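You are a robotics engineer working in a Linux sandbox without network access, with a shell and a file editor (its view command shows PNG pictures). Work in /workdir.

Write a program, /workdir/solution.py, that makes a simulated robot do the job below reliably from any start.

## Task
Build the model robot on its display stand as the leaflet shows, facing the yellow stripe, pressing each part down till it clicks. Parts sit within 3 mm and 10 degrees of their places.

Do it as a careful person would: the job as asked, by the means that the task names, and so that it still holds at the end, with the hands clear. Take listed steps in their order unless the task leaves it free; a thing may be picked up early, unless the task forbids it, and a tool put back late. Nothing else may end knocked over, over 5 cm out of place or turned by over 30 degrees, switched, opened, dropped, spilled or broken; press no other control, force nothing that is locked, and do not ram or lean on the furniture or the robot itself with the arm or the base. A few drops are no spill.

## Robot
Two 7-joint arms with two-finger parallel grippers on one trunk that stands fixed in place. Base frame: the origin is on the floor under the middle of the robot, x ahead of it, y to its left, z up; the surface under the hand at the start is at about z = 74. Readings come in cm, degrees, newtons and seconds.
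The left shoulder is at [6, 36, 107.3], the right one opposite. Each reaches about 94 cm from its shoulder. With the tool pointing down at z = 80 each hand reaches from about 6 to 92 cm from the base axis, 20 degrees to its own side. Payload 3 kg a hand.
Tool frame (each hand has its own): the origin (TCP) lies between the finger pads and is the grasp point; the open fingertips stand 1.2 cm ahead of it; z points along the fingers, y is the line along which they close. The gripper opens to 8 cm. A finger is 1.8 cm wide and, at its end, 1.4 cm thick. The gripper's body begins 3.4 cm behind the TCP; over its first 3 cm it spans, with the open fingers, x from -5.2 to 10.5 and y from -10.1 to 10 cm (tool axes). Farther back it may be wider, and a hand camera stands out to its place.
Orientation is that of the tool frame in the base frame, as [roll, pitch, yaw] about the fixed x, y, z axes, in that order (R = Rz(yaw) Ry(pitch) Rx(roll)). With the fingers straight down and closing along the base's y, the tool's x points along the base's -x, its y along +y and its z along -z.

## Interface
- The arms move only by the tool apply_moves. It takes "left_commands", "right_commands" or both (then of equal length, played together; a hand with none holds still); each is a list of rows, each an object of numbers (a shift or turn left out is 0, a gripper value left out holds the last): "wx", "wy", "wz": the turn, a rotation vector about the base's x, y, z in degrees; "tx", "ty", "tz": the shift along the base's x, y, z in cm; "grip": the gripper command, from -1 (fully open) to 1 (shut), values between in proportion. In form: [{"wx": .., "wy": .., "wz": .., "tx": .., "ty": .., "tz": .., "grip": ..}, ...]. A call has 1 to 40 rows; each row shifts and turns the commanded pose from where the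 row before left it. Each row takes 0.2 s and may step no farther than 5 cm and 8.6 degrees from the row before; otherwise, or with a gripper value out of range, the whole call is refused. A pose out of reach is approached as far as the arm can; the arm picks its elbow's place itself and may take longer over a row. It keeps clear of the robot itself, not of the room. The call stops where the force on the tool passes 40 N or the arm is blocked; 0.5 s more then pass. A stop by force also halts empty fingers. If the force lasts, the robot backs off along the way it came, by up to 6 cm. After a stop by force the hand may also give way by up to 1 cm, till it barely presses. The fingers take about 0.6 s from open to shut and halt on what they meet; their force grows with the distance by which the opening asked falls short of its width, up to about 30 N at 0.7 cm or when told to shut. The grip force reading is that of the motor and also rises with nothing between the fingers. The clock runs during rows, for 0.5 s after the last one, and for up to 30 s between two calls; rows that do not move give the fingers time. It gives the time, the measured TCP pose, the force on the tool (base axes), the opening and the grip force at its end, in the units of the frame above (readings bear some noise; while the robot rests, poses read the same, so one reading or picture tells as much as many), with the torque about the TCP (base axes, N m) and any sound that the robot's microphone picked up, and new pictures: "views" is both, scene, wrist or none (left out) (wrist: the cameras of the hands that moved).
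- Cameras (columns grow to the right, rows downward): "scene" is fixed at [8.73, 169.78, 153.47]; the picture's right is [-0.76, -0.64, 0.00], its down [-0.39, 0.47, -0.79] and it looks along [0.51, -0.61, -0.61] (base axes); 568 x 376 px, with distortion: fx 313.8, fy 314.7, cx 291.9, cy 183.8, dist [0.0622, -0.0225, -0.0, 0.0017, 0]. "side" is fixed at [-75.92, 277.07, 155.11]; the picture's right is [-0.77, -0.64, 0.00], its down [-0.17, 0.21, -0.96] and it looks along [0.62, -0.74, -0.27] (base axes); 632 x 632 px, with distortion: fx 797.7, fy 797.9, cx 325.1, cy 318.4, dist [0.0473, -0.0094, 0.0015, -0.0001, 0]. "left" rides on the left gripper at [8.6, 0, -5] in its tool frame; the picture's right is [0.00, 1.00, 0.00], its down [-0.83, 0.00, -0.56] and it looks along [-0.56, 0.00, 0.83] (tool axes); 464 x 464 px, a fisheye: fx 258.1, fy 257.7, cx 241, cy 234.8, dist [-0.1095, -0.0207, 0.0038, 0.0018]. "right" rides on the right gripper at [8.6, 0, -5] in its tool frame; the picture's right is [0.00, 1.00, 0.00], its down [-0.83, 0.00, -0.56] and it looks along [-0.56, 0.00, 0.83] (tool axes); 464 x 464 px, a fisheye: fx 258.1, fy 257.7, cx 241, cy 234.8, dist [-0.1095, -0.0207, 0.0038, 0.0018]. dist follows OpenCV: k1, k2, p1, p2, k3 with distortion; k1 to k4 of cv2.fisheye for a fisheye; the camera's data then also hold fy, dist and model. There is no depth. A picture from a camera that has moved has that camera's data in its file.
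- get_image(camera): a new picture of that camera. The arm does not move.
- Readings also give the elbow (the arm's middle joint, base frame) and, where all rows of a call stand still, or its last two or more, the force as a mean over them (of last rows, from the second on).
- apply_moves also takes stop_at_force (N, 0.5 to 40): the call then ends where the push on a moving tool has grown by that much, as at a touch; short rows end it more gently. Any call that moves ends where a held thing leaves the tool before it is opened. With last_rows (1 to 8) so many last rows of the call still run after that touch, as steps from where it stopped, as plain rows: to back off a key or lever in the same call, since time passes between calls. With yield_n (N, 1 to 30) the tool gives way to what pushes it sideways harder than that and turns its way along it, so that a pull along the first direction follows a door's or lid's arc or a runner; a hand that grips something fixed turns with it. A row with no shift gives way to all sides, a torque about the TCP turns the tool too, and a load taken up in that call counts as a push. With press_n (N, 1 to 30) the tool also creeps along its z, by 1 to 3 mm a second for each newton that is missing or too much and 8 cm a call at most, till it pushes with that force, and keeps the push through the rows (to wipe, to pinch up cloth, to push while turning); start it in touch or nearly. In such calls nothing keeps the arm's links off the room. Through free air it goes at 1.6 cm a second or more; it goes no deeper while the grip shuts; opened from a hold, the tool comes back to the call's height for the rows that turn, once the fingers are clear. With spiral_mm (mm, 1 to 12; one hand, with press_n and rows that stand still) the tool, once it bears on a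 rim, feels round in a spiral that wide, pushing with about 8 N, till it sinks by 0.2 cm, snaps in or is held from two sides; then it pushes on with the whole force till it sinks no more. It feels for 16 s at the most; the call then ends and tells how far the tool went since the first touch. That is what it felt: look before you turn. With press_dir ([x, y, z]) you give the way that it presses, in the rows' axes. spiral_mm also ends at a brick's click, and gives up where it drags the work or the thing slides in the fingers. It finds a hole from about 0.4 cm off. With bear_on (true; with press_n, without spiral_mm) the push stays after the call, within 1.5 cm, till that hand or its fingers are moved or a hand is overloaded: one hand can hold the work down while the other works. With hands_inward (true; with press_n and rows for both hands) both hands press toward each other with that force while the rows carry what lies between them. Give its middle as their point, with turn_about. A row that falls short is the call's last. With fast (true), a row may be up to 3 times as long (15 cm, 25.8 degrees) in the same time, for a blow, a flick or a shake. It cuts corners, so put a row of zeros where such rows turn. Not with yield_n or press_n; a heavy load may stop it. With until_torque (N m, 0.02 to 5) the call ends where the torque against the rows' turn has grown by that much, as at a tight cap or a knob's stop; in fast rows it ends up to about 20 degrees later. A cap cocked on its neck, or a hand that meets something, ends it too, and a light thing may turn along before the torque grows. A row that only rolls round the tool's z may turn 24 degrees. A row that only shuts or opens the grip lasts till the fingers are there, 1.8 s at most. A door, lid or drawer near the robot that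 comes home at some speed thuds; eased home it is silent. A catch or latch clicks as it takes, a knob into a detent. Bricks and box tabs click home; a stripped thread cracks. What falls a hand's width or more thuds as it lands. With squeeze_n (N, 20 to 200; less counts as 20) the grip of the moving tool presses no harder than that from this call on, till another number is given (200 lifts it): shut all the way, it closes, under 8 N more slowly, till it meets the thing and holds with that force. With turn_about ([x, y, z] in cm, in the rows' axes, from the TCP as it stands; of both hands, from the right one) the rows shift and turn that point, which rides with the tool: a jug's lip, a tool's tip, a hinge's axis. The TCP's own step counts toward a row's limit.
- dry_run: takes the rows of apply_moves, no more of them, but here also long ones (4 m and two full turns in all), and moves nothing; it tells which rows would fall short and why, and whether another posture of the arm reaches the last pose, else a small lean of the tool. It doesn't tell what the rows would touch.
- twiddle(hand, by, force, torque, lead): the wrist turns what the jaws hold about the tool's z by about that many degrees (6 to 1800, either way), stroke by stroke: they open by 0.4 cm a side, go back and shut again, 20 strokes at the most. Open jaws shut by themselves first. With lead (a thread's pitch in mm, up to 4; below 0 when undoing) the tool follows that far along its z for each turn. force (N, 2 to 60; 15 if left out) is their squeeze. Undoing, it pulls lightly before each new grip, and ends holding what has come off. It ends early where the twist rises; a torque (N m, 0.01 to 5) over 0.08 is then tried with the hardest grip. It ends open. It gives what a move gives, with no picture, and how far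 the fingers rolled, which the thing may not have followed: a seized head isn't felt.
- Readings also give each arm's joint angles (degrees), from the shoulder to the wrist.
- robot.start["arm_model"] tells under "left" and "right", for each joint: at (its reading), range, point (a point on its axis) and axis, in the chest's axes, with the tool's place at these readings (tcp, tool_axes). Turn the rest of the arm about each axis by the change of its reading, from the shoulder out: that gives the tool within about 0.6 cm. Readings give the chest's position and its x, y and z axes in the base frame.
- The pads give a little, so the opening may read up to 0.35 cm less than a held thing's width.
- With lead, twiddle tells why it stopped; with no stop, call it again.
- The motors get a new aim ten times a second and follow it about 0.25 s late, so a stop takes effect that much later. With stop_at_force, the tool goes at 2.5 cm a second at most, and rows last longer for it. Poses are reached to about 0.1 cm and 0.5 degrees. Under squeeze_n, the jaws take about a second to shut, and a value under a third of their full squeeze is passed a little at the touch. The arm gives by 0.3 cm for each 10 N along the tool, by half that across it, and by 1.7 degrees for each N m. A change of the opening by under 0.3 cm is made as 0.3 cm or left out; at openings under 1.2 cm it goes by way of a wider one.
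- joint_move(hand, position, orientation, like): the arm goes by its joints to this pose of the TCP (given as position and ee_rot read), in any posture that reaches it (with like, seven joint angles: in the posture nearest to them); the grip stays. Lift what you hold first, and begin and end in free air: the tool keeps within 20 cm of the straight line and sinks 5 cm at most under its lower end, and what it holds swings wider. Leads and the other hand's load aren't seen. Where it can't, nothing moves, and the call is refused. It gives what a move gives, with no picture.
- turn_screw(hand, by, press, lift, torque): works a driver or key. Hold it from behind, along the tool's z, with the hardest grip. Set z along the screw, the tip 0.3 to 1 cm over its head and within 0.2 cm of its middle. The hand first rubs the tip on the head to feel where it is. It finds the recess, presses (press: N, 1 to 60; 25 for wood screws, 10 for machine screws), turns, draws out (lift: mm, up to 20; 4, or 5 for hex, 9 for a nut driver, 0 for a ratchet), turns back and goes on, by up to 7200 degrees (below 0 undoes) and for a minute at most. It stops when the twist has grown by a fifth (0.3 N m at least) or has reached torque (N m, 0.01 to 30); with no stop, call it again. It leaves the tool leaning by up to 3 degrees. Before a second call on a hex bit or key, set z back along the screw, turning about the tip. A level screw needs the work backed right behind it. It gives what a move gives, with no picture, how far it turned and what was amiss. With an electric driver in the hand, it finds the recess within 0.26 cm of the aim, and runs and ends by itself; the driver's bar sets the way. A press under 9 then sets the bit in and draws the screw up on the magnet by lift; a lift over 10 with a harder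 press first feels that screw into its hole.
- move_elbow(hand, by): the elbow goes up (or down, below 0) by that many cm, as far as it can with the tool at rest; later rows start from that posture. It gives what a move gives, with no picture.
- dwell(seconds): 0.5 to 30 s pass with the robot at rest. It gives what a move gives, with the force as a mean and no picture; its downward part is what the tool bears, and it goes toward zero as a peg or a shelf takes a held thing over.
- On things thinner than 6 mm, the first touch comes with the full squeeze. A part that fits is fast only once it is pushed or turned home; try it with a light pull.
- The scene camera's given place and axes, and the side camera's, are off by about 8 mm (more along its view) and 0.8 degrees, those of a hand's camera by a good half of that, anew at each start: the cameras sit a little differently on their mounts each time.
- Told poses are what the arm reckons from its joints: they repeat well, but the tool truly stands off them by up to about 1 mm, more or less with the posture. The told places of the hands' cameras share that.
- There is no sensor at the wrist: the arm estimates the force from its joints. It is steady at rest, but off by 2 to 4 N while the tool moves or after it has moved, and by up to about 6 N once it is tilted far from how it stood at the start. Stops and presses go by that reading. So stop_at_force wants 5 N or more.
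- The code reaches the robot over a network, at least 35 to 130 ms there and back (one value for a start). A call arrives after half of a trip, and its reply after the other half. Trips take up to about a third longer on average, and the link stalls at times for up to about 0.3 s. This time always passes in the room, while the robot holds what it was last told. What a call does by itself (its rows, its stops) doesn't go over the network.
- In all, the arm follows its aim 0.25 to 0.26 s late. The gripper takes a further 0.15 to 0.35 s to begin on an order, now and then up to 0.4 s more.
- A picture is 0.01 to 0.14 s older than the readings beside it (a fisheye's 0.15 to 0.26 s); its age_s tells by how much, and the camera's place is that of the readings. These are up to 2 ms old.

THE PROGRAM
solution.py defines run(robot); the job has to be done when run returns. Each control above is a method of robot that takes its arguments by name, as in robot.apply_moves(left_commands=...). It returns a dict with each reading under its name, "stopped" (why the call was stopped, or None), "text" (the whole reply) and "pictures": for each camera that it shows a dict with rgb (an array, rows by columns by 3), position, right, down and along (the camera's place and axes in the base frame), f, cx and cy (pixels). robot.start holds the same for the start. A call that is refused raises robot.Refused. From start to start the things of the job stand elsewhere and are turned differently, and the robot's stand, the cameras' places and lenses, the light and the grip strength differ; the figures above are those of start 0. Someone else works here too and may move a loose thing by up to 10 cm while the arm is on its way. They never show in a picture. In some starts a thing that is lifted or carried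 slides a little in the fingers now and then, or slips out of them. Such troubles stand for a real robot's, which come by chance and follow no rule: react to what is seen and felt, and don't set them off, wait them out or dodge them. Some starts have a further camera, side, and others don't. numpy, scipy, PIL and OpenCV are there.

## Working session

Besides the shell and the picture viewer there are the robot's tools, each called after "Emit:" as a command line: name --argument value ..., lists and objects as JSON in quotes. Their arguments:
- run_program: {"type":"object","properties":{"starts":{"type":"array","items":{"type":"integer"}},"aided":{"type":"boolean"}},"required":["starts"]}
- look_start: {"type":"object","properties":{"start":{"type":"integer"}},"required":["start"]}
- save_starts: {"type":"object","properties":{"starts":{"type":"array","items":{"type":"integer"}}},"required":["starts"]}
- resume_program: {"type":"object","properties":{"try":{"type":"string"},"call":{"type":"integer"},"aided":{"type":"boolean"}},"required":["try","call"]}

Start 0 reads:
t: 0.0
left_position: [61.79, 31.37, 102.45]
left_ee_rot: [-180.0, 0.0, -180.0]
left_force: [0.0, 0.0, 0.0]
left_wrist_torque: [0.0, 0.0, 0.0]
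left_gripper_width: 8.0
left_finger_force: 0.0
left_joint angles: [3.2, 4.8, 1.5, 119.8, -0.2, 55.4, 4.8]
left_elbow: [16.81, 35.22, 138.1]
right_position: [62.8, -29.53, 108.33]
right_ee_rot: [180.0, 0.0, 180.0]
right_force: [0.0, 0.0, 0.0]
right_wrist_torque: [0.0, 0.0, 0.0]
right_gripper_width: 8.0
right_finger_force: 0.0
right_joint angles: [5.1, 3.5, 1.4, 112.3, -0.1, 64.2, 6.5]
right_elbow: [16.1, -34.9, 138.3]
chest position: [-0.0, -0.0, 107.3]
chest axes: [[1.0, 0.0, 0.0], [0.0, 1.0, 0.0], [0.0, 0.0, 1.0]]
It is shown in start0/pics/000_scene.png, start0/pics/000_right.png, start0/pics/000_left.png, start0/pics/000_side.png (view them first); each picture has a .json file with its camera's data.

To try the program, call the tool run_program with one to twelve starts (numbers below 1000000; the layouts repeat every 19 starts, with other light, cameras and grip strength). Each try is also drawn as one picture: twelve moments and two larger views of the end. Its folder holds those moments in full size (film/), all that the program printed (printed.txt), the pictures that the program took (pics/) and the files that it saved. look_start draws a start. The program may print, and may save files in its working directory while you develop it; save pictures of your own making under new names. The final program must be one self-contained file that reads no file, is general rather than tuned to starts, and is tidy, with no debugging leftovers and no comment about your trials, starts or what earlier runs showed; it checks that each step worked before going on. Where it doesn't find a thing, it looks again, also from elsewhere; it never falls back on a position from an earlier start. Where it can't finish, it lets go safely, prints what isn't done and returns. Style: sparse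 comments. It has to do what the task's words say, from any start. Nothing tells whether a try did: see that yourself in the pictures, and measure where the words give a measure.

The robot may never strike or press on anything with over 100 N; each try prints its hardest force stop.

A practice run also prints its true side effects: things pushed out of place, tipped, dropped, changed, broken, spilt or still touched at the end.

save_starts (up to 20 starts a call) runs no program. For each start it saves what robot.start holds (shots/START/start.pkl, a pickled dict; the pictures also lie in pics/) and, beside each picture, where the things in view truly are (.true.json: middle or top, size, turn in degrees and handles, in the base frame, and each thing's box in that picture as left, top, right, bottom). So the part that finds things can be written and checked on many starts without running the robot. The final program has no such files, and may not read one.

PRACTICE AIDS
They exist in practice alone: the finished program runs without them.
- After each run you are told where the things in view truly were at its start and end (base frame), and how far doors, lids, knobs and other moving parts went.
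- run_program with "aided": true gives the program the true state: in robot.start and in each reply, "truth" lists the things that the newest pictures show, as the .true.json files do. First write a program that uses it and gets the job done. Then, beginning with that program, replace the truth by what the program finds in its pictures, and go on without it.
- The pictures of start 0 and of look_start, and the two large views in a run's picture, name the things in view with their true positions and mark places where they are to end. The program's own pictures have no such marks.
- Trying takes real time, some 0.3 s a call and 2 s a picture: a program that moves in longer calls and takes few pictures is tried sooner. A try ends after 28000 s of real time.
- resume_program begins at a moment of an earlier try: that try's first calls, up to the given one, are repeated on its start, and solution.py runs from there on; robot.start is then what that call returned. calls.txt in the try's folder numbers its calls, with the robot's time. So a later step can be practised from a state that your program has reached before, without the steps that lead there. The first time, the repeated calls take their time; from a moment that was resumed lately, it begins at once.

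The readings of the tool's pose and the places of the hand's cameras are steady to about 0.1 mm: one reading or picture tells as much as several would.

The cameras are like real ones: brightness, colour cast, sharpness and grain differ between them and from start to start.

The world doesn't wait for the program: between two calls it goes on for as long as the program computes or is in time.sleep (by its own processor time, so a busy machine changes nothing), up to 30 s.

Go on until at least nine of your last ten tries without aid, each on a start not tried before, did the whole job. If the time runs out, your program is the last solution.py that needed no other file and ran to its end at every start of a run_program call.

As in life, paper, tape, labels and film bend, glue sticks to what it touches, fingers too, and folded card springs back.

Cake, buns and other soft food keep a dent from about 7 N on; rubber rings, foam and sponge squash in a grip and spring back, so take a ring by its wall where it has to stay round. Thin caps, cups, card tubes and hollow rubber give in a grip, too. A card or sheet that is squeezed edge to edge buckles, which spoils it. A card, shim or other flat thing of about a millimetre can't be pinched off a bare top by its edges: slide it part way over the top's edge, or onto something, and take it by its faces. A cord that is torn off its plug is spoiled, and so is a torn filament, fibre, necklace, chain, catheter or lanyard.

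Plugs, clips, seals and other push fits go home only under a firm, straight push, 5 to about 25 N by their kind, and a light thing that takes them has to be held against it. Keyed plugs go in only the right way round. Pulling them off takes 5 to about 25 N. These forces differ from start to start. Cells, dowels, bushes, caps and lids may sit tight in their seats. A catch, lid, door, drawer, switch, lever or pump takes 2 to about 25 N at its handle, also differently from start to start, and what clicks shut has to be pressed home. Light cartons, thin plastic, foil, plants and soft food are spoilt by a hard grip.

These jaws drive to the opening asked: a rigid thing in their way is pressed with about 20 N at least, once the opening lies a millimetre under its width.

```bash
cd /workdir; ls -laR . | head -50; cat start0/pics/*.json; nproc; free -g; python3 -c "import cv2, scipy, numpy, sys; print(cv2.__version__, scipy.__version__, numpy.__version__, sys.version)"
```

```text
.:
total 16
drwxr-xr-x  4 agent agent 4096 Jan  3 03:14 .
drwxr-xr-x 22 root  root  4096 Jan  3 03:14 ..
drwxr-xr-x  2 agent agent 4096 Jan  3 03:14 pics
drwxr-xr-x  3 agent agent 4096 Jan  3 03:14 start0

./pics:
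total 8
drwxr-xr-x 2 agent agent 4096 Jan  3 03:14 .
drwxr-xr-x 4 agent agent 4096 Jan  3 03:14 ..

./start0:
total 12
drwxr-xr-x 3 agent agent 4096 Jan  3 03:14 .
drwxr-xr-x 4 agent agent 4096 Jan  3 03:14 ..
drwxr-xr-x 2 agent agent 4096 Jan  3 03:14 pics

./start0/pics:
total 1572
drwxr-xr-x 2 agent agent   4096 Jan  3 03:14 .
drwxr-xr-x 3 agent agent   4096 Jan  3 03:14 ..
-rw-r--r-- 1 agent agent    266 Jan  1  1970 000_left.json
-rw-r--r-- 1 agent agent 307288 Jan  1  1970 000_left.png
-rw-r--r-- 1 agent agent    269 Jan  1  1970 000_right.json
-rw-r--r-- 1 agent agent 290329 Jan  1  1970 000_right.png
-rw-r--r-- 1 agent agent    273 Jan  1  1970 000_scene.json
-rw-r--r-- 1 agent agent 332579 Jan  1  1970 000_scene.png
-rw-r--r-- 1 agent agent    277 Jan  1  1970 000_side.json
-rw-r--r-- 1 agent agent 644037 Jan  1  1970 000_side.png
{"position": [53.11, 31.35, 107.45], "right": [0.0002, 1.0, 0.0], "down": [0.8263, -0.0002, 0.5632], "along": [0.5632, -0.0001, -0.8263], "f": 258.1, "cx": 241.0, "cy": 234.8, "fy": 257.7, "dist": [-0.1095, -0.0207, 0.0038, 0.0018], "model": "fisheye", "age_s": 0.2}{"position": [54.19, -29.55, 113.36], "right": [-0.0001, 1.0, -0.0001], "down": [0.8265, 0.0001, 0.5629], "along": [0.5629, 0.0, -0.8266], "f": 258.1, "cx": 241.0, "cy": 234.8, "fy": 257.7, "dist": [-0.1095, -0.0207, 0.0038, 0.0018], "model": "fisheye", "age_s": 0.187}{"position": [8.73, 169.78, 153.47], "right": [-0.7648, -0.6442, 0.0], "down": [-0.3938, 0.4675, -0.7914], "along": [0.5099, -0.6053, -0.6113], "f": 313.8, "cx": 291.9, "cy": 183.8, "fy": 314.7, "dist": [0.0622, -0.0225, -0.0, 0.0017, 0], "model": "radial", "age_s": 0.035}{"position": [-75.92, 277.07, 155.11], "right": [-0.7653, -0.6436, 0.0], "down": [-0.1725, 0.2051, -0.9634], "along": [0.6201, -0.7373, -0.268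], "f": 797.7, "cx": 325.1, "cy": 318.4, "fy": 797.9, "dist": [0.0473, -0.0094, 0.0015, -0.0001, 0], "model": "radial", "age_s": 0.032}2
               total        used        free      shared  buff/cache   available
Mem:               3           0           3           0           0           3
Swap:              0           0           0
4.12.0 1.16.1 2.3.5 3.13.15 (main, Aug  5 2026, 12:25:43) [GCC 15.3.0]
```

View /workdir/start0/pics/000_scene.png

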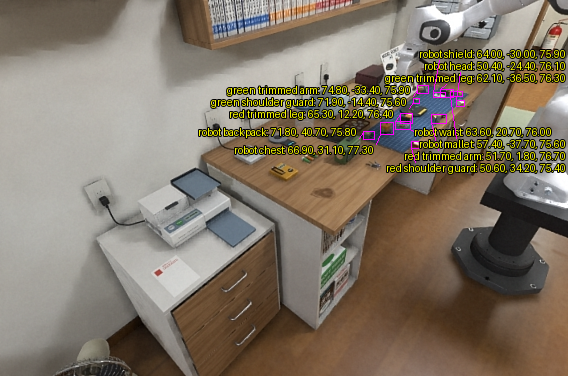

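View /workdir/start0/pics/000_right.png

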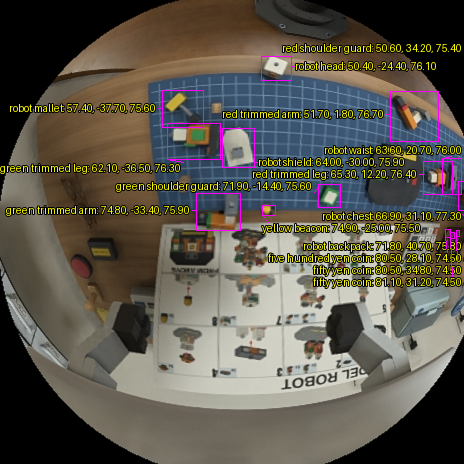

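View /workdir/start0/pics/000_left.png

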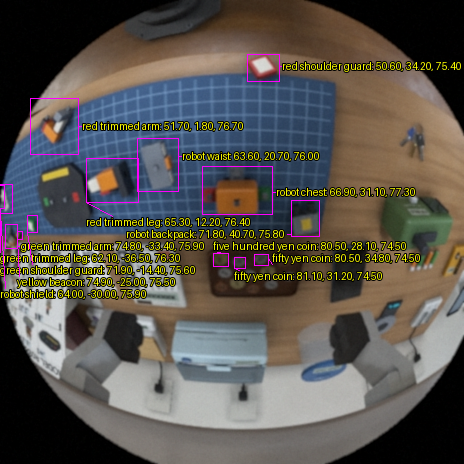

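View /workdir/start0/pics/000_side.png

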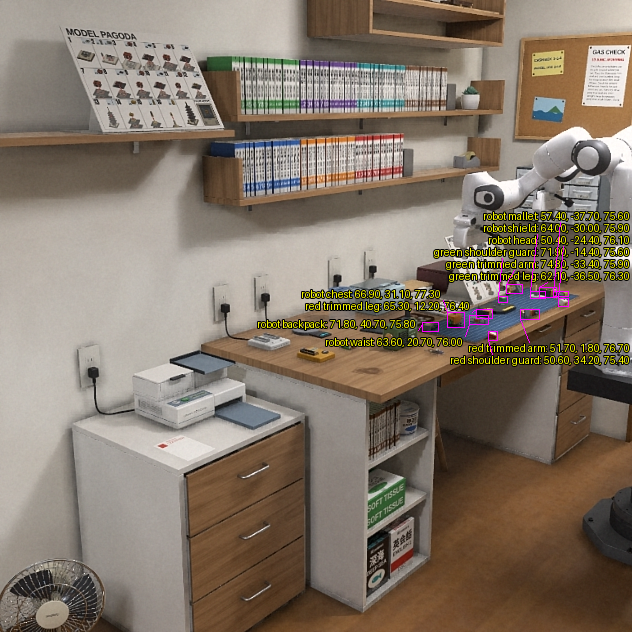

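Emit:
save_starts --starts '[0,1,2,3,4,5,6,7,8,9,10,11,12,13,14,15,16,17,18]'

```text
shots/0: start.pkl, pics/000_scene.true.json, pics/000_right.true.json, pics/000_left.true.json, pics/000_side.true.json
shots/1: start.pkl, pics/000_scene.true.json, pics/000_right.true.json, pics/000_left.true.json, pics/000_side.true.json
shots/2: start.pkl, pics/000_scene.true.json, pics/000_right.true.json, pics/000_left.true.json, pics/000_side.true.json
shots/3: start.pkl, pics/000_scene.true.json, pics/000_right.true.json, pics/000_left.true.json, pics/000_side.true.json
shots/4: start.pkl, pics/000_scene.true.json, pics/000_right.true.json, pics/000_left.true.json, pics/000_side.true.json
shots/5: start.pkl, pics/000_scene.true.json, pics/000_right.true.json, pics/000_left.true.json, pics/000_side.true.json
shots/6: start.pkl, pics/000_scene.true.json, pics/000_right.true.json, pics/000_left.true.json, pics/000_side.true.json
shots/7: start.pkl, pics/000_scene.true.json, pics/000_right.true.json, pics/000_left.true.json, pics/000_side.true.json
shots/8: start.pkl, pics/000_scene.true.json, pics/000_right.true.json, pics/000_left.true.json, pics/000_side.true.json
shots/9: start.pkl, pics/000_scene.true.json, pics/000_right.true.json, pics/000_left.true.json, pics/000_side.true.json
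shots/10: start.pkl, pics/000_scene.true.json, pics/000_right.true.json, pics/000_left.true.json, pics/000_side.true.json
shots/11: start.pkl, pics/000_scene.true.json, pics/000_right.true.json, pics/000_left.true.json, pics/000_side.true.json
shots/12: start.pkl, pics/000_scene.true.json, pics/000_right.true.json, pics/000_left.true.json, pics/000_side.true.json
shots/13: start.pkl, pics/000_scene.true.json, pics/000_right.true.json, pics/000_left.true.json, pics/000_side.true.json
shots/14: start.pkl, pics/000_scene.true.json, pics/000_right.true.json, pics/000_left.true.json, pics/000_side.true.json
shots/15: start.pkl, pics/000_scene.true.json, pics/000_right.true.json, pics/000_left.true.json, pics/000_side.true.json
shots/16: start.pkl, pics/000_scene.true.json, pics/000_right.true.json, pics/000_left.true.json, pics/000_side.true.json
shots/17: start.pkl, pics/000_scene.true.json, pics/000_right.true.json, pics/000_left.true.json, pics/000_side.true.json
shots/18: start.pkl, pics/000_scene.true.json, pics/000_right.true.json, pics/000_left.true.json, pics/000_side.true.json
```

Emit:
look_start --start 1

```text
t: 0.0
left_position: [50.03, 19.57, 100.83]
left_ee_rot: [-180.0, 0.0, 179.9]
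left_force: [0.0, 0.0, 0.0]
left_wrist_torque: [0.0, 0.0, 0.0]
left_gripper_width: 8.0
left_finger_force: 0.1
left_joint angles: [14.7, -8.7, 5.7, 138.4, 1.1, 50.2, 19.5]
left_elbow: [8.99, 34.39, 139.8]
right_position: [51.24, -17.59, 100.26]
right_ee_rot: [-180.0, 0.1, -180.0]
right_force: [0.0, 0.0, 0.0]
right_wrist_torque: [0.0, 0.0, 0.0]
right_gripper_width: 8.0
right_finger_force: 0.1
right_joint angles: [17.0, -5.1, 5.1, 135.4, 0.6, 49.6, 21.7]
right_elbow: [10.91, -33.71, 139.5]
chest position: [-0.01, -0.01, 107.29]
chest axes: [[1.0, 0.0, 0.0], [0.0, 1.0, 0.0], [0.0, 0.0, 1.0]]
pictures: runs/002_start1/pics/000_scene.png, runs/002_start1/pics/000_right.png, runs/002_start1/pics/000_left.png, runs/002_start1/pics/000_side.png
```

```bash
cd /workdir; ls -R shots/0 runs; python3 -c "
import json
for c in ['right','left','scene']:
    d=json.load(open(f'shots/0/pics/000_{c}.true.json'))
    print(c)
    for x in (d if isinstance(d,list) else d.items()): print(x)
"; python3 -c "
import pickle
d=pickle.load(open('shots/0/start.pkl','rb'))
for k,v in d.items():
    if k=='pictures':
        for c,p in v.items(): print(c,{a:(b if a!='rgb' else b.shape) for a,b in p.items()})
    else: print(k,':',v)
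"
```

```text
runs:
002_start1

runs/002_start1:
pics

runs/002_start1/pics:
000_left.json
000_left.png
000_right.json
000_right.png
000_scene.json
000_scene.png
000_side.json
000_side.png

shots/0:
pics
start.pkl

shots/0/pics:
000_left.json
000_left.png
000_left.true.json
000_right.json
000_right.png
000_right.true.json
000_scene.json
000_scene.png
000_scene.true.json
000_side.json
000_side.png
000_side.true.json
right
('time_s', 0.0)
('things', [{'name': 'red trimmed leg', 'centre': [65.3, 12.2, 76.4], 'size': [3.2, 4.8, 7.5], 'yaw': 19.0, 'tilt': 90, 'foot_top_z': [74.8, 78.0], 'box': [423, 161, 452, 194]}, {'name': 'green trimmed leg', 'centre': [62.1, -36.5, 76.3], 'size': [3.2, 4.8, 7.5], 'yaw': -95.0, 'tilt': 92, 'foot_top_z': [74.6, 78.0], 'box': [167, 123, 220, 159]}, {'name': 'robot waist', 'centre': [63.6, 20.7, 76.0], 'size': [6.4, 3.4, 2.4], 'yaw': -170.0, 'tilt': 0, 'foot_top_z': [74.8, 77.2], 'box': [442, 158, 461, 194]}, {'name': 'robot chest', 'centre': [66.9, 31.1, 77.3], 'size': [8.6, 5.3, 5.1], 'yaw': 91.0, 'tilt': 0, 'foot_top_z': [74.8, 79.9], 'box': [458, 181, 475, 210]}, {'name': 'robot backpack', 'centre': [71.8, 40.7, 75.8], 'size': [3.8, 2.0, 4.6], 'yaw': -78.0, 'tilt': 90, 'foot_top_z': [74.8, 76.8], 'box': [467, 202, 477, 221]}, {'name': 'red trimmed arm', 'centre': [51.7, 1.8, 76.7], 'size': [4.0, 6.8, 6.6], 'yaw': 107.0, 'tilt': 91, 'foot_top_z': [74.6, 78.8], 'box': [390, 91, 438, 141]}, {'name': 'red shoulder guard', 'centre': [50.6, 34.2, 75.4], 'size': [2.8, 3.0, 1.6], 'yaw': -64.0, 'tilt': 17, 'foot_top_z': [74.0, 76.7], 'box': [468, 137, 475, 152]}, {'name': 'green trimmed arm', 'centre': [74.8, -33.4, 75.9], 'size': [4.0, 6.8, 6.6], 'yaw': -7.0, 'tilt': 60, 'foot_top_z': [72.5, 79.3], 'box': [196, 193, 240, 230]}, {'name': 'green shoulder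 guard', 'centre': [71.9, -14.4, 75.6], 'size': [2.8, 3.0, 1.6], 'yaw': -109.0, 'tilt': 0, 'foot_top_z': [74.8, 76.4], 'box': [318, 184, 340, 207]}, {'name': 'robot head', 'centre': [50.4, -24.4, 76.1], 'size': [3.0, 2.8, 3.2], 'yaw': -23.0, 'tilt': 19, 'foot_top_z': [74.0, 78.3], 'box': [261, 56, 291, 80]}, {'name': 'yellow beacon', 'centre': [74.9, -25.0, 75.5], 'size': [1.6, 1.6, 2.0], 'yaw': -22.0, 'tilt': 90, 'foot_top_z': [74.5, 76.6], 'box': [262, 205, 275, 215]}, {'name': 'robot shield', 'centre': [64.0, -30.0, 75.9], 'size': [4.0, 2.3, 6.0], 'yaw': 102.0, 'tilt': 90, 'foot_top_z': [74.8, 77.0], 'box': [222, 128, 254, 167]}, {'name': 'robot mallet', 'centre': [57.4, -37.7, 75.6], 'size': [1.6, 3.0, 5.6], 'yaw': 41.0, 'tilt': 89, 'foot_top_z': [74.7, 76.4], 'box': [162, 90, 203, 127]}, {'name': 'five hundred yen coin', 'centre': [80.5, 28.1, 74.5], 'size': [2.6, 2.6, 0.2], 'yaw': 0.0, 'tilt': 0, 'foot_top_z': [74.4, 74.6], 'box': [445, 229, 450, 237]}, {'name': 'fifty yen coin', 'centre': [80.5, 34.8, 74.5], 'size': [2.1, 2.1, 0.2], 'yaw': -31.0, 'tilt': 0, 'foot_top_z': [74.4, 74.6], 'box': [456, 230, 459, 236]}, {'name': 'fifty yen coin', 'centre': [81.1, 31.2, 74.5], 'size': [2.1, 2.1, 0.2], 'yaw': 141.0, 'tilt': 0, 'foot_top_z': [74.4, 74.6], 'box': [450, 232, 454, 238]}])
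left
('time_s', 0.0)
('things', [{'name': 'red trimmed leg', 'centre': [65.3, 12.2, 76.4], 'size': [3.2, 4.8, 7.5], 'yaw': 19.0, 'tilt': 90, 'foot_top_z': [74.8, 78.0], 'box': [86, 158, 138, 202]}, {'name': 'green trimmed leg', 'centre': [62.1, -36.5, 76.3], 'size': [3.2, 4.8, 7.5], 'yaw': -95.0, 'tilt': 92, 'foot_top_z': [74.6, 78.0], 'box': [-3, 185, 4, 208]}, {'name': 'robot waist', 'centre': [63.6, 20.7, 76.0], 'size': [6.4, 3.4, 2.4], 'yaw': -170.0, 'tilt': 0, 'foot_top_z': [74.8, 77.2], 'box': [137, 138, 178, 191]}, {'name': 'robot chest', 'centre': [66.9, 31.1, 77.3], 'size': [8.6, 5.3, 5.1], 'yaw': 91.0, 'tilt': 0, 'foot_top_z': [74.8, 79.9], 'box': [202, 166, 272, 214]}, {'name': 'robot backpack', 'centre': [71.8, 40.7, 75.8], 'size': [3.8, 2.0, 4.6], 'yaw': -78.0, 'tilt': 90, 'foot_top_z': [74.8, 76.8], 'box': [291, 200, 319, 236]}, {'name': 'red trimmed arm', 'centre': [51.7, 1.8, 76.7], 'size': [4.0, 6.8, 6.6], 'yaw': 107.0, 'tilt': 91, 'foot_top_z': [74.6, 78.8], 'box': [30, 98, 78, 154]}, {'name': 'red shoulder guard', 'centre': [50.6, 34.2, 75.4], 'size': [2.8, 3.0, 1.6], 'yaw': -64.0, 'tilt': 17, 'foot_top_z': [74.0, 76.7], 'box': [247, 54, 279, 81]}, {'name': 'green trimmed arm', 'centre': [74.8, -33.4, 75.9], 'size': [4.0, 6.8, 6.6], 'yaw': -7.0, 'tilt': 60, 'foot_top_z': [72.5, 79.3], 'box': [5, 224, 17, 248]}, {'name': 'green shoulder guard', 'centre': [71.9, -14.4, 75.6], 'size': [2.8, 3.0, 1.6], 'yaw': -109.0, 'tilt': 0, 'foot_top_z': [74.8, 76.4], 'box': [27, 215, 37, 232]}, {'name': 'robot head', 'centre': [50.4, -24.4, 76.1], 'size': [3.0, 2.8, 3.2], 'yaw': -23.0, 'tilt': 19, 'foot_top_z': [74.0, 78.3]}, {'name': 'yellow beacon', 'centre': [74.9, -25.0, 75.5], 'size': [1.6, 1.6, 2.0], 'yaw': -22.0, 'tilt': 90, 'foot_top_z': [74.5, 76.6], 'box': [17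, 231, 22, 239]}, {'name': 'robot shield', 'centre': [64.0, -30.0, 75.9], 'size': [4.0, 2.3, 6.0], 'yaw': 102.0, 'tilt': 90, 'foot_top_z': [74.8, 77.0], 'box': [-1, 184, 12, 213]}, {'name': 'robot mallet', 'centre': [57.4, -37.7, 75.6], 'size': [1.6, 3.0, 5.6], 'yaw': 41.0, 'tilt': 89, 'foot_top_z': [74.7, 76.4]}, {'name': 'five hundred yen coin', 'centre': [80.5, 28.1, 74.5], 'size': [2.6, 2.6, 0.2], 'yaw': 0.0, 'tilt': 0, 'foot_top_z': [74.4, 74.6], 'box': [213, 253, 228, 266]}, {'name': 'fifty yen coin', 'centre': [80.5, 34.8, 74.5], 'size': [2.1, 2.1, 0.2], 'yaw': -31.0, 'tilt': 0, 'foot_top_z': [74.4, 74.6], 'box': [254, 254, 268, 265]}, {'name': 'fifty yen coin', 'centre': [81.1, 31.2, 74.5], 'size': [2.1, 2.1, 0.2], 'yaw': 141.0, 'tilt': 0, 'foot_top_z': [74.4, 74.6], 'box': [234, 257, 245, 268]}])
scene
('time_s', 0.0)
('things', [{'name': 'red trimmed leg', 'centre': [65.3, 12.2, 76.4], 'size': [3.2, 4.8, 7.5], 'yaw': 19.0, 'tilt': 90, 'foot_top_z': [74.8, 78.0], 'box': [400, 113, 412, 123]}, {'name': 'green trimmed leg', 'centre': [62.1, -36.5, 76.3], 'size': [3.2, 4.8, 7.5], 'yaw': -95.0, 'tilt': 92, 'foot_top_z': [74.6, 78.0], 'box': [440, 89, 453, 97]}, {'name': 'robot waist', 'centre': [63.6, 20.7, 76.0], 'size': [6.4, 3.4, 2.4], 'yaw': -170.0, 'tilt': 0, 'foot_top_z': [74.8, 77.2], 'box': [395, 121, 410, 129]}, {'name': 'robot chest', 'centre': [66.9, 31.1, 77.3], 'size': [8.6, 5.3, 5.1], 'yaw': 91.0, 'tilt': 0, 'foot_top_z': [74.8, 79.9], 'box': [380, 122, 393, 134]}, {'name': 'robot backpack', 'centre': [71.8, 40.7, 75.8], 'size': [3.8, 2.0, 4.6], 'yaw': -78.0, 'tilt': 90, 'foot_top_z': [74.8, 76.8], 'box': [363, 131, 374, 139]}, {'name': 'red trimmed arm', 'centre': [51.7, 1.8, 76.7], 'size': [4.0, 6.8, 6.6], 'yaw': 107.0, 'tilt': 91, 'foot_top_z': [74.6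, 78.8], 'box': [431, 114, 446, 123]}, {'name': 'red shoulder guard', 'centre': [50.6, 34.2, 75.4], 'size': [2.8, 3.0, 1.6], 'yaw': -64.0, 'tilt': 17, 'foot_top_z': [74.0, 76.7], 'box': [411, 141, 419, 148]}, {'name': 'green trimmed arm', 'centre': [74.8, -33.4, 75.9], 'size': [4.0, 6.8, 6.6], 'yaw': -7.0, 'tilt': 60, 'foot_top_z': [72.5, 79.3], 'box': [417, 85, 428, 93]}, {'name': 'green shoulder guard', 'centre': [71.9, -14.4, 75.6], 'size': [2.8, 3.0, 1.6], 'yaw': -109.0, 'tilt': 0, 'foot_top_z': [74.8, 76.4], 'box': [413, 98, 419, 103]}, {'name': 'robot head', 'centre': [50.4, -24.4, 76.1], 'size': [3.0, 2.8, 3.2], 'yaw': -23.0, 'tilt': 19, 'foot_top_z': [74.0, 78.3], 'box': [456, 100, 464, 106]}, {'name': 'yellow beacon', 'centre': [74.9, -25.0, 75.5], 'size': [1.6, 1.6, 2.0], 'yaw': -22.0, 'tilt': 90, 'foot_top_z': [74.5, 76.6]}, {'name': 'robot shield', 'centre': [64.0, -30.0, 75.9], 'size': [4.0, 2.3, 6.0], 'yaw': 102.0, 'tilt': 90, 'foot_top_z': [74.8, 77.0], 'box': [433, 92, 445, 97]}, {'name': 'robot mallet', 'centre': [57.4, -37.7, 75.6], 'size': [1.6, 3.0, 5.6], 'yaw': 41.0, 'tilt': 89, 'foot_top_z': [74.7, 76.4], 'box': [450, 91, 462, 96]}, {'name': 'five hundred yen coin', 'centre': [80.5, 28.1, 74.5], 'size': [2.6, 2.6, 0.2], 'yaw': 0.0, 'tilt': 0, 'foot_top_z': [74.4, 74.6]}, {'name': 'fifty yen coin', 'centre': [80.5, 34.8, 74.5], 'size': [2.1, 2.1, 0.2], 'yaw': -31.0, 'tilt': 0, 'foot_top_z': [74.4, 74.6]}, {'name': 'fifty yen coin', 'centre': [81.1, 31.2, 74.5], 'size': [2.1, 2.1, 0.2], 'yaw': 141.0, 'tilt': 0, 'foot_top_z': [74.4, 74.6]}])
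stopped : None
text : t: 0.0
left_position: [61.79, 31.37, 102.45]
left_ee_rot: [-180.0, 0.0, -180.0]
left_force: [0.0, 0.0, 0.0]
left_wrist_torque: [0.0, 0.0, 0.0]
left_gripper_width: 8.0
left_finger_force: 0.0
left_joint angles: [3.2, 4.8, 1.5, 119.8, -0.2, 55.4, 4.8]
left_elbow: [16.81, 35.22, 138.1]
right_position: [62.8, -29.53, 108.33]
right_ee_rot: [180.0, 0.0, 180.0]
right_force: [0.0, 0.0, 0.0]
right_wrist_torque: [0.0, 0.0, 0.0]
right_gripper_width: 8.0
right_finger_force: 0.0
right_joint angles: [5.1, 3.5, 1.4, 112.3, -0.1, 64.2, 6.5]
right_elbow: [16.1, -34.9, 138.3]
chest position: [-0.0, -0.0, 107.3]
chest axes: [[1.0, 0.0, 0.0], [0.0, 1.0, 0.0], [0.0, 0.0, 1.0]]
t : 0.0
left_position : [61.79, 31.37, 102.45]
left_ee_rot : [-180.0, 0.0, -180.0]
left_force : [0.0, 0.0, 0.0]
left_wrist_torque : [0.0, 0.0, 0.0]
left_gripper_width : 8.0
left_finger_force : 0.0
left_joint angles : [3.2, 4.8, 1.5, 119.8, -0.2, 55.4, 4.8]
left_elbow : [16.81, 35.22, 138.1]
right_position : [62.8, -29.53, 108.33]
right_ee_rot : [180.0, 0.0, 180.0]
right_force : [0.0, 0.0, 0.0]
right_wrist_torque : [0.0, 0.0, 0.0]
right_gripper_width : 8.0
right_finger_force : 0.0
right_joint angles : [5.1, 3.5, 1.4, 112.3, -0.1, 64.2, 6.5]
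right_elbow : [16.1, -34.9, 138.3]
chest position : [-0.0, -0.0, 107.3]
chest axes : [[1.0, 0.0, 0.0], [0.0, 1.0, 0.0], [0.0, 0.0, 1.0]]
scene {'position': array([  8.73, 169.78, 153.47]), 'right': array([-0.7648, -0.6442,  0.    ]), 'down': array([-0.3938,  0.4675, -0.7914]), 'along': array([ 0.5099, -0.6053, -0.6113]), 'f': 313.8, 'cx': 291.9, 'cy': 183.8, 'fy': 314.7, 'dist': array([ 0.0622, -0.0225, -0.    ,  0.0017,  0.    ]), 'model': 'radial', 'age_s': 0.035, 'rgb': (376, 568, 3)}
right {'position': array([ 54.19, -29.55, 113.36]), 'right': array([-1.e-04,  1.e+00, -1.e-04]), 'down': array([8.265e-01, 1.000e-04, 5.629e-01]), 'along': array([ 0.5629,  0.    , -0.8266]), 'f': 258.1, 'cx': 241.0, 'cy': 234.8, 'fy': 257.7, 'dist': array([-0.1095, -0.0207,  0.0038,  0.0018]), 'model': 'fisheye', 'age_s': 0.187, 'rgb': (464, 464, 3)}
left {'position': array([ 53.11,  31.35, 107.45]), 'right': array([2.e-04, 1.e+00, 0.e+00]), 'down': array([ 8.263e-01, -2.000e-04,  5.632e-01]), 'along': array([ 5.632e-01, -1.000e-04, -8.263e-01]), 'f': 258.1, 'cx': 241.0, 'cy': 234.8, 'fy': 257.7, 'dist': array([-0.1095, -0.0207,  0.0038,  0.0018]), 'model': 'fisheye', 'age_s': 0.2, 'rgb': (464, 464, 3)}
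side {'position': array([-75.92, 277.07, 155.11]), 'right': array([-0.7653, -0.6436,  0.    ]), 'down': array([-0.1725,  0.2051, -0.9634]), 'along': array([ 0.6201, -0.7373, -0.268 ]), 'f': 797.7, 'cx': 325.1, 'cy': 318.4, 'fy': 797.9, 'dist': array([ 0.0473, -0.0094,  0.0015, -0.0001,  0.    ]), 'model': 'radial', 'age_s': 0.032, 'rgb': (632, 632, 3)}
arm_model : {'left': {'at': [3.21, 4.77, 1.54, 119.79, -0.16, 55.41, 4.85], 'range': [[-164.0, 164.0], [-99.0, 99.0], [-164.0, 164.0], [6.0, 174.0], [-164.0, 164.0], [-33.0, 179.0], [-209.0, 119.0]], 'point': [[6.0, 36.0, 0.0], [6.0, 36.0, 0.0], [8.62, 35.85, 31.49], [16.82, 35.17, 30.81], [52.99, 32.14, 15.82], [52.99, 32.14, 15.82], [61.77, 31.39, 5.13]], 'axis': [[0.0, 0.0, -1.0], [0.056, 0.9984, 0.0], [-0.083, 0.0047, -0.9965], [0.0827, 0.9966, -0.0022], [-0.8207, 0.0694, 0.5672], [0.0843, 0.9964, 0.0], [-0.0007, 0.0, 1.0]], 'slides': [False, False, False, False, False, False, False], 'tcp': [61.78, 31.39, -4.87], 'tool_axes': [[-1.0, -0.0002, -0.0007], [-0.0002, 1.0, 0.0], [0.0007, 0.0, -1.0]]}, 'right': {'at': [5.06, 3.54, 1.44, 112.27, -0.1, 64.17, 6.53], 'range': [[-164.0, 164.0], [-99.0, 99.0], [-164.0, 164.0], [6.0, 174.0], [-164.0, 164.0], [-33.0, 179.0], [-209.0, 119.0]], 'point': [[6.0, -36.0, 0.0], [6.0, -36.0, 0.0], [7.94, -35.83, 31.54], [16.12, -34.9, 31.03], [54.04, -30.56, 21.74], [54.04, -30.56, 21.74], [62.78, -29.56, 11.04]], 'axis': [[0.0, 0.0, 1.0], [-0.0882, 0.9961, 0.0], [0.0615, 0.0054, 0.9981], [-0.1131, 0.9936, 0.0016], [0.8944, 0.1025, -0.4354], [-0.1139, 0.9935, -0.0001], [0.0003, -0.0001, -1.0]], 'slides': [False, False, False, False, False, False, False], 'tcp': [62.79, -29.56, 1.04], 'tool_axes': [[-1.0, -0.0002, -0.0003], [-0.0002, 1.0, -0.0001], [0.0003, -0.0001, -1.0]]}}
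```

View /workdir/runs/002_start1/pics/000_right.png

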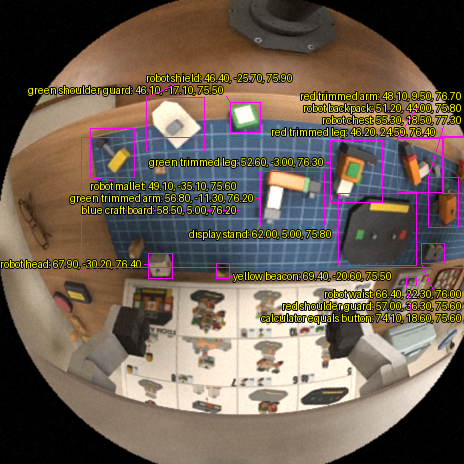

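View /workdir/runs/002_start1/pics/000_left.png

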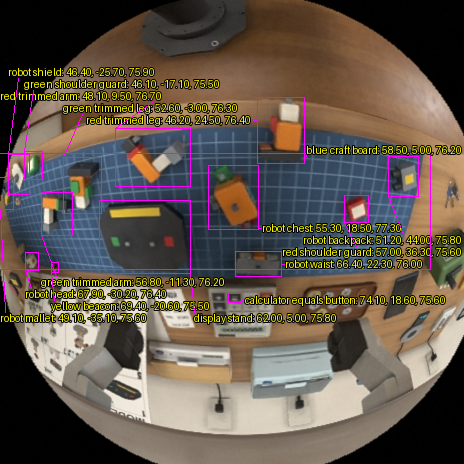

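```bash
cd /workdir; cat > tab.py <<'E'
import json,pickle
for s in range(19):
    T={}
    for c in ['right','left','scene','side']:
        try: d=json.load(open(f'shots/{s}/pics/000_{c}.true.json'))
        except: continue
        for t in d['things']: T[t['name']]=t
    st=pickle.load(open(f'shots/{s}/start.pkl','rb'))
    print('== start',s,st['left_position'],st['right_position'],st['chest position'],list(st['pictures']), st['pictures']['left']['f'],st['pictures']['left']['rgb'].shape)
    for n,t in sorted(T.items()):
        print('   %-26s'%n,t['centre'],t['size'],t['yaw'],t['tilt'],t['foot_top_z'],{k:v for k,v in t.items() if k not in('name','centre','size','yaw','tilt','foot_top_z','box')} or '')
E
python3 tab.py | head -150
```

```text
== start 0 [61.79, 31.37, 102.45] [62.8, -29.53, 108.33] [-0.0, -0.0, 107.3] ['scene', 'right', 'left', 'side'] 258.1 (464, 464, 3)
   fifty yen coin             [81.1, 31.2, 74.5] [2.1, 2.1, 0.2] 141.0 0 [74.4, 74.6] 
   five hundred yen coin      [80.5, 28.1, 74.5] [2.6, 2.6, 0.2] 0.0 0 [74.4, 74.6] 
   green shoulder guard       [71.9, -14.4, 75.6] [2.8, 3.0, 1.6] -109.0 0 [74.8, 76.4] 
   green trimmed arm          [74.8, -33.4, 75.9] [4.0, 6.8, 6.6] -7.0 60 [72.5, 79.3] 
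   green trimmed leg          [62.1, -36.5, 76.3] [3.2, 4.8, 7.5] -95.0 92 [74.6, 78.0] 
   red shoulder guard         [50.6, 34.2, 75.4] [2.8, 3.0, 1.6] -64.0 17 [74.0, 76.7] 
   red trimmed arm            [51.7, 1.8, 76.7] [4.0, 6.8, 6.6] 107.0 91 [74.6, 78.8] 
   red trimmed leg            [65.3, 12.2, 76.4] [3.2, 4.8, 7.5] 19.0 90 [74.8, 78.0] 
   robot backpack             [71.8, 40.7, 75.8] [3.8, 2.0, 4.6] -78.0 90 [74.8, 76.8] 
   robot chest                [66.9, 31.1, 77.3] [8.6, 5.3, 5.1] 91.0 0 [74.8, 79.9] 
   robot head                 [50.4, -24.4, 76.1] [3.0, 2.8, 3.2] -23.0 19 [74.0, 78.3] 
   robot mallet               [57.4, -37.7, 75.6] [1.6, 3.0, 5.6] 41.0 89 [74.7, 76.4] 
   robot shield               [64.0, -30.0, 75.9] [4.0, 2.3, 6.0] 102.0 90 [74.8, 77.0] 
   robot waist                [63.6, 20.7, 76.0] [6.4, 3.4, 2.4] -170.0 0 [74.8, 77.2] 
   yellow beacon              [74.9, -25.0, 75.5] [1.6, 1.6, 2.0] -22.0 90 [74.5, 76.6] 
== start 1 [50.03, 19.57, 100.83] [51.24, -17.59, 100.26] [-0.01, -0.01, 107.29] ['scene', 'right', 'left', 'side'] 258.1 (464, 464, 3)
   blue craft board           [58.5, 5.0, 76.2] [88.0, 24.0, 4.5] -90.0 0 [74.0, 78.5] Traceback (most recent call last):
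  File "/workdir/tab.py", line 11, in <module>
    print('   %-26s'%n,t['centre'],t['size'],t['yaw'],t['tilt'],t['foot_top_z'],{k:v for k,v in t.items() if k not in('name','centre','size','yaw','tilt','foot_top_z','box')} or '')
                                   ~^^^^^^^^
KeyError: 'size'
```

```bash
cd /workdir; cat > tab.py <<'E'
import json,pickle,sys
for s in map(int,sys.argv[1:]):
    T={}
    for c in ['right','left','scene','side']:
        try: d=json.load(open(f'shots/{s}/pics/000_{c}.true.json'))
        except: continue
        for t in d['things']: T[t['name']]=t
    st=pickle.load(open(f'shots/{s}/start.pkl','rb'))
    print('== start',s,st['left_position'],st['right_position'],st['chest position'],list(st['pictures']), st['pictures']['left']['f'],st['pictures']['left']['rgb'].shape)
    for n,t in sorted(T.items()):
        if 'coin' in n: continue
        print('   %-22s'%n,*[v if k in('centre','size','yaw','tilt','foot_top_z') else {k:v} for k,v in t.items() if k not in('name','box')])
E
python3 tab.py 1 2 3 4 5 6
```

```text
== start 1 [50.03, 19.57, 100.83] [51.24, -17.59, 100.26] [-0.01, -0.01, 107.29] ['scene', 'right', 'left', 'side'] 258.1 (464, 464, 3)
   blue craft board       [58.5, 5.0, 76.2] [88.0, 24.0, 4.5] -90.0 0 [74.0, 78.5]
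   calculator equals button [74.1, 18.6, 75.6] {'handles': [[74.1, 18.6, 75.7]]} {'moves': 'slides'} {'axis': [0.0, 0.0, -1.0]} {'now': -0.0} {'shut_open': [0.0, 0.2]}
   display stand          [62.0, 5.0, 75.8] [14.0, 12.0, 2.1] -90.0 0 [74.8, 76.9]
   green shoulder guard   [46.1, -17.1, 75.5] [2.8, 3.0, 1.6] 105.0 26 [74.0, 77.0]
   green trimmed arm      [56.8, -11.3, 76.2] [4.0, 6.8, 6.6] 171.0 70 [73.2, 79.3]
   green trimmed leg      [52.6, -3.0, 76.3] [3.2, 4.8, 7.5] -10.0 92 [74.6, 78.0]
   red shoulder guard     [57.0, 36.3, 75.6] [2.8, 3.0, 1.6] 27.0 0 [74.8, 76.4]
   red trimmed arm        [48.1, 9.5, 76.7] [4.0, 6.8, 6.6] 98.0 91 [74.6, 78.8]
   red trimmed leg        [46.2, 24.5, 76.4] [3.2, 4.8, 7.5] -105.0 90 [74.8, 78.0]
   robot backpack         [51.2, 44.0, 75.8] [3.8, 2.0, 4.6] 23.0 90 [74.8, 76.8]
   robot chest            [55.3, 18.5, 77.3] [8.6, 5.3, 5.1] -156.0 0 [74.8, 79.9]
   robot head             [67.9, -30.2, 76.4] [3.0, 2.8, 3.2] 97.0 0 [74.8, 78.0]
   robot mallet           [49.1, -35.1, 75.6] [1.6, 3.0, 5.6] -140.0 89 [74.7, 76.4]
   robot shield           [46.4, -25.7, 75.9] [4.0, 2.3, 6.0] 128.0 90 [74.8, 77.0]
   robot waist            [66.4, 22.3, 76.0] [6.4, 3.4, 2.4] -96.0 0 [74.8, 77.2]
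   yellow beacon          [69.4, -20.6, 75.5] [1.6, 1.6, 2.0] 56.0 90 [74.5, 76.6]
== start 2 [52.89, 25.05, 105.42] [48.96, -23.2, 104.05] [-0.01, 0.0, 107.28] ['scene', 'right', 'left', 'side'] 258.1 (464, 464, 3)
   blue craft board       [68.5, 0.0, 76.2] [88.0, 24.0, 4.5] -90.0 0 [74.0, 78.5]
   calculator clear button [84.1, 19.1, 75.6] {'handles': [[84.1, 19.1, 75.7]]} {'moves': 'slides'} {'axis': [0.0, 0.0, -1.0]} {'now': -0.0} {'shut_open': [0.0, 0.2]}
   display stand          [72.0, 0.0, 75.8] [14.0, 12.0, 2.1] -90.0 0 [74.8, 76.9]
   green shoulder guard   [76.4, -44.5, 75.4] [2.8, 3.0, 1.6] -117.0 22 [74.0, 76.9]
   green trimmed arm      [72.6, -15.7, 76.2] [4.0, 6.8, 6.6] 84.0 70 [73.2, 79.3]
   green trimmed leg      [72.4, -23.6, 76.3] [3.2, 4.8, 7.5] 70.0 92 [74.6, 78.0]
   red shoulder guard     [76.1, 34.9, 75.6] [2.8, 3.0, 1.6] 81.0 0 [74.8, 76.4]
   red trimmed arm        [57.2, 5.1, 76.7] [4.0, 6.8, 6.6] 101.0 91 [74.6, 78.8]
   red trimmed leg        [64.3, 17.6, 76.4] [3.2, 4.8, 7.5] -72.0 90 [74.8, 78.0]
   robot backpack         [61.0, 40.5, 75.8] [3.8, 2.0, 4.6] 118.0 90 [74.8, 76.8]
   robot chest            [74.4, 15.3, 77.3] [8.6, 5.3, 5.1] -53.0 0 [74.8, 79.9]
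   robot head             [62.1, -36.7, 76.4] [3.0, 2.8, 3.2] 173.0 0 [74.8, 78.0]
   robot mallet           [60.8, -10.4, 75.6] [1.6, 3.0, 5.6] -85.0 89 [74.7, 76.4]
   robot shield           [75.1, -31.5, 75.9] [4.0, 2.3, 6.0] 81.0 90 [74.8, 77.0]
   robot waist            [61.2, 26.5, 76.0] [6.4, 3.4, 2.4] 133.0 0 [74.8, 77.2]
   yellow beacon          [82.3, -33.5, 74.8] [1.6, 1.6, 2.0] -16.0 93 [73.8, 75.8]
== start 3 [55.99, 11.84, 101.7] [57.16, -31.49, 107.63] [-0.0, -0.01, 107.31] ['scene', 'right', 'left', 'side'] 258.1 (464, 464, 3)
   blue craft board       [68.5, -10.0, 76.2] [88.0, 24.0, 4.5] -90.0 0 [74.0, 78.5]
   calculator clear button [84.1, 9.0, 75.6] {'handles': [[84.1, 9.0, 75.7]]} {'moves': 'slides'} {'axis': [0.0, 0.0, -1.0]} {'now': -0.0} {'shut_open': [0.0, 0.2]}
   display stand          [72.0, -10.0, 75.8] [14.0, 12.0, 2.1] -90.0 0 [74.8, 76.9]
   green shoulder guard   [69.5, -28.7, 75.6] [2.8, 3.0, 1.6] 174.0 0 [74.8, 76.4]
   green trimmed arm      [62.7, -32.5, 76.2] [4.0, 6.8, 6.6] -108.0 70 [73.2, 79.3]
   green trimmed leg      [78.1, -36.2, 76.3] [3.2, 4.8, 7.5] -129.0 92 [74.6, 78.0]
   red shoulder guard     [61.7, 20.1, 75.6] [2.8, 3.0, 1.6] 17.0 0 [74.8, 76.4]
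   red trimmed arm        [78.3, 4.3, 76.7] [4.0, 6.8, 6.6] 47.0 92 [74.6, 78.8]
   red trimmed leg        [58.0, -2.7, 76.4] [3.2, 4.8, 7.5] -139.0 90 [74.8, 78.0]
   robot backpack         [58.4, 32.0, 75.8] [3.8, 2.0, 4.6] -154.0 90 [74.8, 76.8]
   robot chest            [74.7, 15.1, 77.3] [8.6, 5.3, 5.1] -86.0 0 [74.8, 79.9]
   robot head             [67.7, -52.8, 76.4] [3.0, 2.8, 3.2] 109.0 0 [74.8, 78.0]
   robot mallet           [69.6, -21.5, 75.6] [1.6, 3.0, 5.6] 89.0 89 [74.7, 76.4]
   robot shield           [67.8, -38.7, 75.9] [4.0, 2.3, 6.0] -145.0 90 [74.8, 77.0]
   robot waist            [65.1, 7.8, 76.0] [6.4, 3.4, 2.4] 161.0 0 [74.8, 77.2]
   yellow beacon          [67.4, -46.3, 75.5] [1.6, 1.6, 2.0] -12.0 90 [74.5, 76.6]
== start 4 [57.13, 26.53, 104.13] [45.97, -25.89, 109.36] [-0.0, -0.0, 107.3] ['scene', 'right', 'left', 'side'] 258.1 (464, 464, 3)
   bunch of keys          [63.3, 53.4, 74.3] [7.0, 6.4, 0.7] 17.0 0 [74.0, 74.7]
   green shoulder guard   [73.3, -50.1, 75.3] [2.8, 3.0, 1.6] -7.0 18 [74.0, 76.6]
   green trimmed arm      [67.4, -17.8, 76.2] [4.0, 6.8, 6.6] -89.0 70 [73.2, 79.3]
   green trimmed leg      [57.1, -35.7, 76.3] [3.2, 4.8, 7.5] 86.0 92 [74.6, 78.0]
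   red shoulder guard     [57.2, 26.6, 75.6] [2.8, 3.0, 1.6] -103.0 0 [74.8, 76.4]
   red trimmed arm        [75.8, 12.7, 76.7] [4.0, 6.8, 6.6] 51.0 91 [74.6, 78.8]
   red trimmed leg        [58.3, 8.7, 76.4] [3.2, 4.8, 7.5] 14.0 90 [74.8, 78.0]
   robot backpack         [70.4, 32.1, 75.8] [3.8, 2.0, 4.6] -11.0 90 [74.8, 76.8]
   robot chest            [71.0, 18.9, 77.3] [8.6, 5.3, 5.1] -178.0 0 [74.8, 79.9]
   robot head             [79.2, -34.9, 76.4] [3.0, 2.8, 3.2] 167.0 0 [74.8, 78.0]
   robot mallet           [69.9, -36.9, 75.6] [1.6, 3.0, 5.6] -100.0 89 [74.7, 76.4]
   robot shield           [67.5, -42.8, 75.9] [4.0, 2.3, 6.0] -127.0 90 [74.8, 77.0]
   robot waist            [56.8, 18.8, 76.0] [6.4, 3.4, 2.4] 174.0 0 [74.8, 77.2]
   wind-up radio crank    [76.7, 50.6, 83.9] {'handles': [[76.6, 49.5, 84.8]]} {'moves': 'turns'} {'axis': [0.0, 0.0, -1.0]} {'pivot': [76.9, 53.9, 82.8]} {'now': -0.0} {'shut_open': [0.0, 360.0]}
   wind-up radio mode switch [73.3, 51.9, 77.1] {'handles': [[73.1, 52.0, 77.1]]} {'moves': 'slides'} {'axis': [-0.07, -1.0, 0.0]} {'now': 0.0} {'shut_open': [0.0, 1.6]}
   yellow beacon          [68.3, -26.6, 75.5] [1.6, 1.6, 2.0] -73.0 90 [74.5, 76.6]
== start 5 [51.99, 23.54, 100.77] [59.54, -20.12, 104.25] [-0.01, -0.0, 107.3] ['scene', 'right', 'left', 'side'] 258.1 (464, 464, 3)
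   blue craft board       [73.5, 5.0, 76.2] [88.0, 24.0, 4.5] -90.0 0 [74.0, 78.5]
   display stand          [77.0, 5.0, 75.8] [14.0, 12.0, 2.1] -90.0 0 [74.8, 76.9]
   green shoulder guard   [77.8, -8.7, 75.6] [2.8, 3.0, 1.6] 33.0 0 [74.8, 76.4]
   green trimmed arm      [78.0, -15.4, 76.2] [4.0, 6.8, 6.6] -19.0 70 [73.2, 79.3]
   green trimmed leg      [62.9, -28.7, 76.3] [3.2, 4.8, 7.5] 73.0 92 [74.6, 78.0]
   red shoulder guard     [65.7, 24.0, 75.6] [2.8, 3.0, 1.6] -155.0 0 [74.8, 76.4]
   red trimmed arm        [78.2, 19.4, 78.1] [4.0, 6.8, 6.6] -84.0 0 [74.8, 81.4]
   red trimmed leg        [65.8, 6.7, 76.4] [3.2, 4.8, 7.5] -106.0 90 [74.8, 78.0]
   robot backpack         [65.4, 46.6, 75.8] [3.8, 2.0, 4.6] -56.0 90 [74.8, 76.8]
   robot chest            [69.1, 34.3, 77.3] [8.6, 5.3, 5.1] -100.0 0 [74.8, 79.9]
   robot head             [68.1, -4.5, 76.4] [3.0, 2.8, 3.2] -174.0 0 [74.8, 78.0]
   robot leaflet          [97.9, -18.0, 87.3] [42.0, 19.3, 26.5] -90.0 0 [74.0, 100.5]
   robot mallet           [64.5, -35.1, 75.6] [1.6, 3.0, 5.6] 79.0 89 [74.7, 76.4]
   robot shield           [84.9, -20.4, 75.9] [4.0, 2.3, 6.0] 137.0 90 [74.8, 77.1]
   robot waist            [64.3, 16.2, 76.0] [6.4, 3.4, 2.4] 18.0 0 [74.8, 77.2]
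   yellow beacon          [60.1, -25.5, 74.9] [1.6, 1.6, 2.0] -138.0 159 [73.7, 76.2]
== start 6 [40.53, 6.21, 107.27] [55.9, -31.84, 107.8] [0.0, -0.0, 107.29] ['scene', 'right', 'left', 'side'] 258.1 (464, 464, 3)
   blue craft board       [53.5, -10.0, 76.2] [88.0, 24.0, 4.5] -90.0 0 [74.0, 78.5]
   display stand          [57.0, -10.0, 75.8] [14.0, 12.0, 2.1] -90.0 0 [74.8, 76.9]
   green shoulder guard   [43.5, -30.0, 75.6] [2.8, 3.0, 1.6] -154.0 0 [74.8, 76.4]
   green trimmed arm      [57.6, -26.9, 76.2] [4.0, 6.8, 6.6] 102.0 70 [73.2, 79.3]
   green trimmed leg      [61.6, -39.1, 76.3] [3.2, 4.8, 7.5] 77.0 92 [74.6, 78.0]
   red shoulder guard     [42.0, 18.5, 75.6] [2.8, 3.0, 1.6] 165.0 0 [74.8, 76.4]
   red trimmed arm        [49.2, 8.5, 76.7] [4.0, 6.8, 6.6] -116.0 91 [74.6, 78.8]
   red trimmed leg        [44.8, -2.1, 76.4] [3.2, 4.8, 7.5] 167.0 90 [74.8, 78.0]
   robot backpack         [64.1, 23.1, 75.8] [3.8, 2.0, 4.6] -144.0 90 [74.8, 76.8]
   robot chest            [59.7, 15.1, 77.3] [8.6, 5.3, 5.1] -86.0 0 [74.8, 79.9]
   robot head             [54.9, -54.9, 76.2] [3.0, 2.8, 3.2] -27.0 20 [74.0, 78.3]
   robot leaflet          [77.9, -33.0, 87.3] [42.0, 19.3, 26.5] -90.0 0 [74.0, 100.5]
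   robot mallet           [64.6, -34.2, 75.6] [1.6, 3.0, 5.6] -45.0 88 [74.7, 76.4]
   robot shield           [45.2, -47.8, 75.9] [4.0, 2.3, 6.0] -135.0 90 [74.8, 77.0]
   robot waist            [51.3, 17.9, 76.0] [6.4, 3.4, 2.4] 107.0 0 [74.8, 77.2]
   yellow beacon          [66.9, -25.8, 74.7] [1.6, 1.6, 2.0] -13.0 90 [73.7, 75.8]
```

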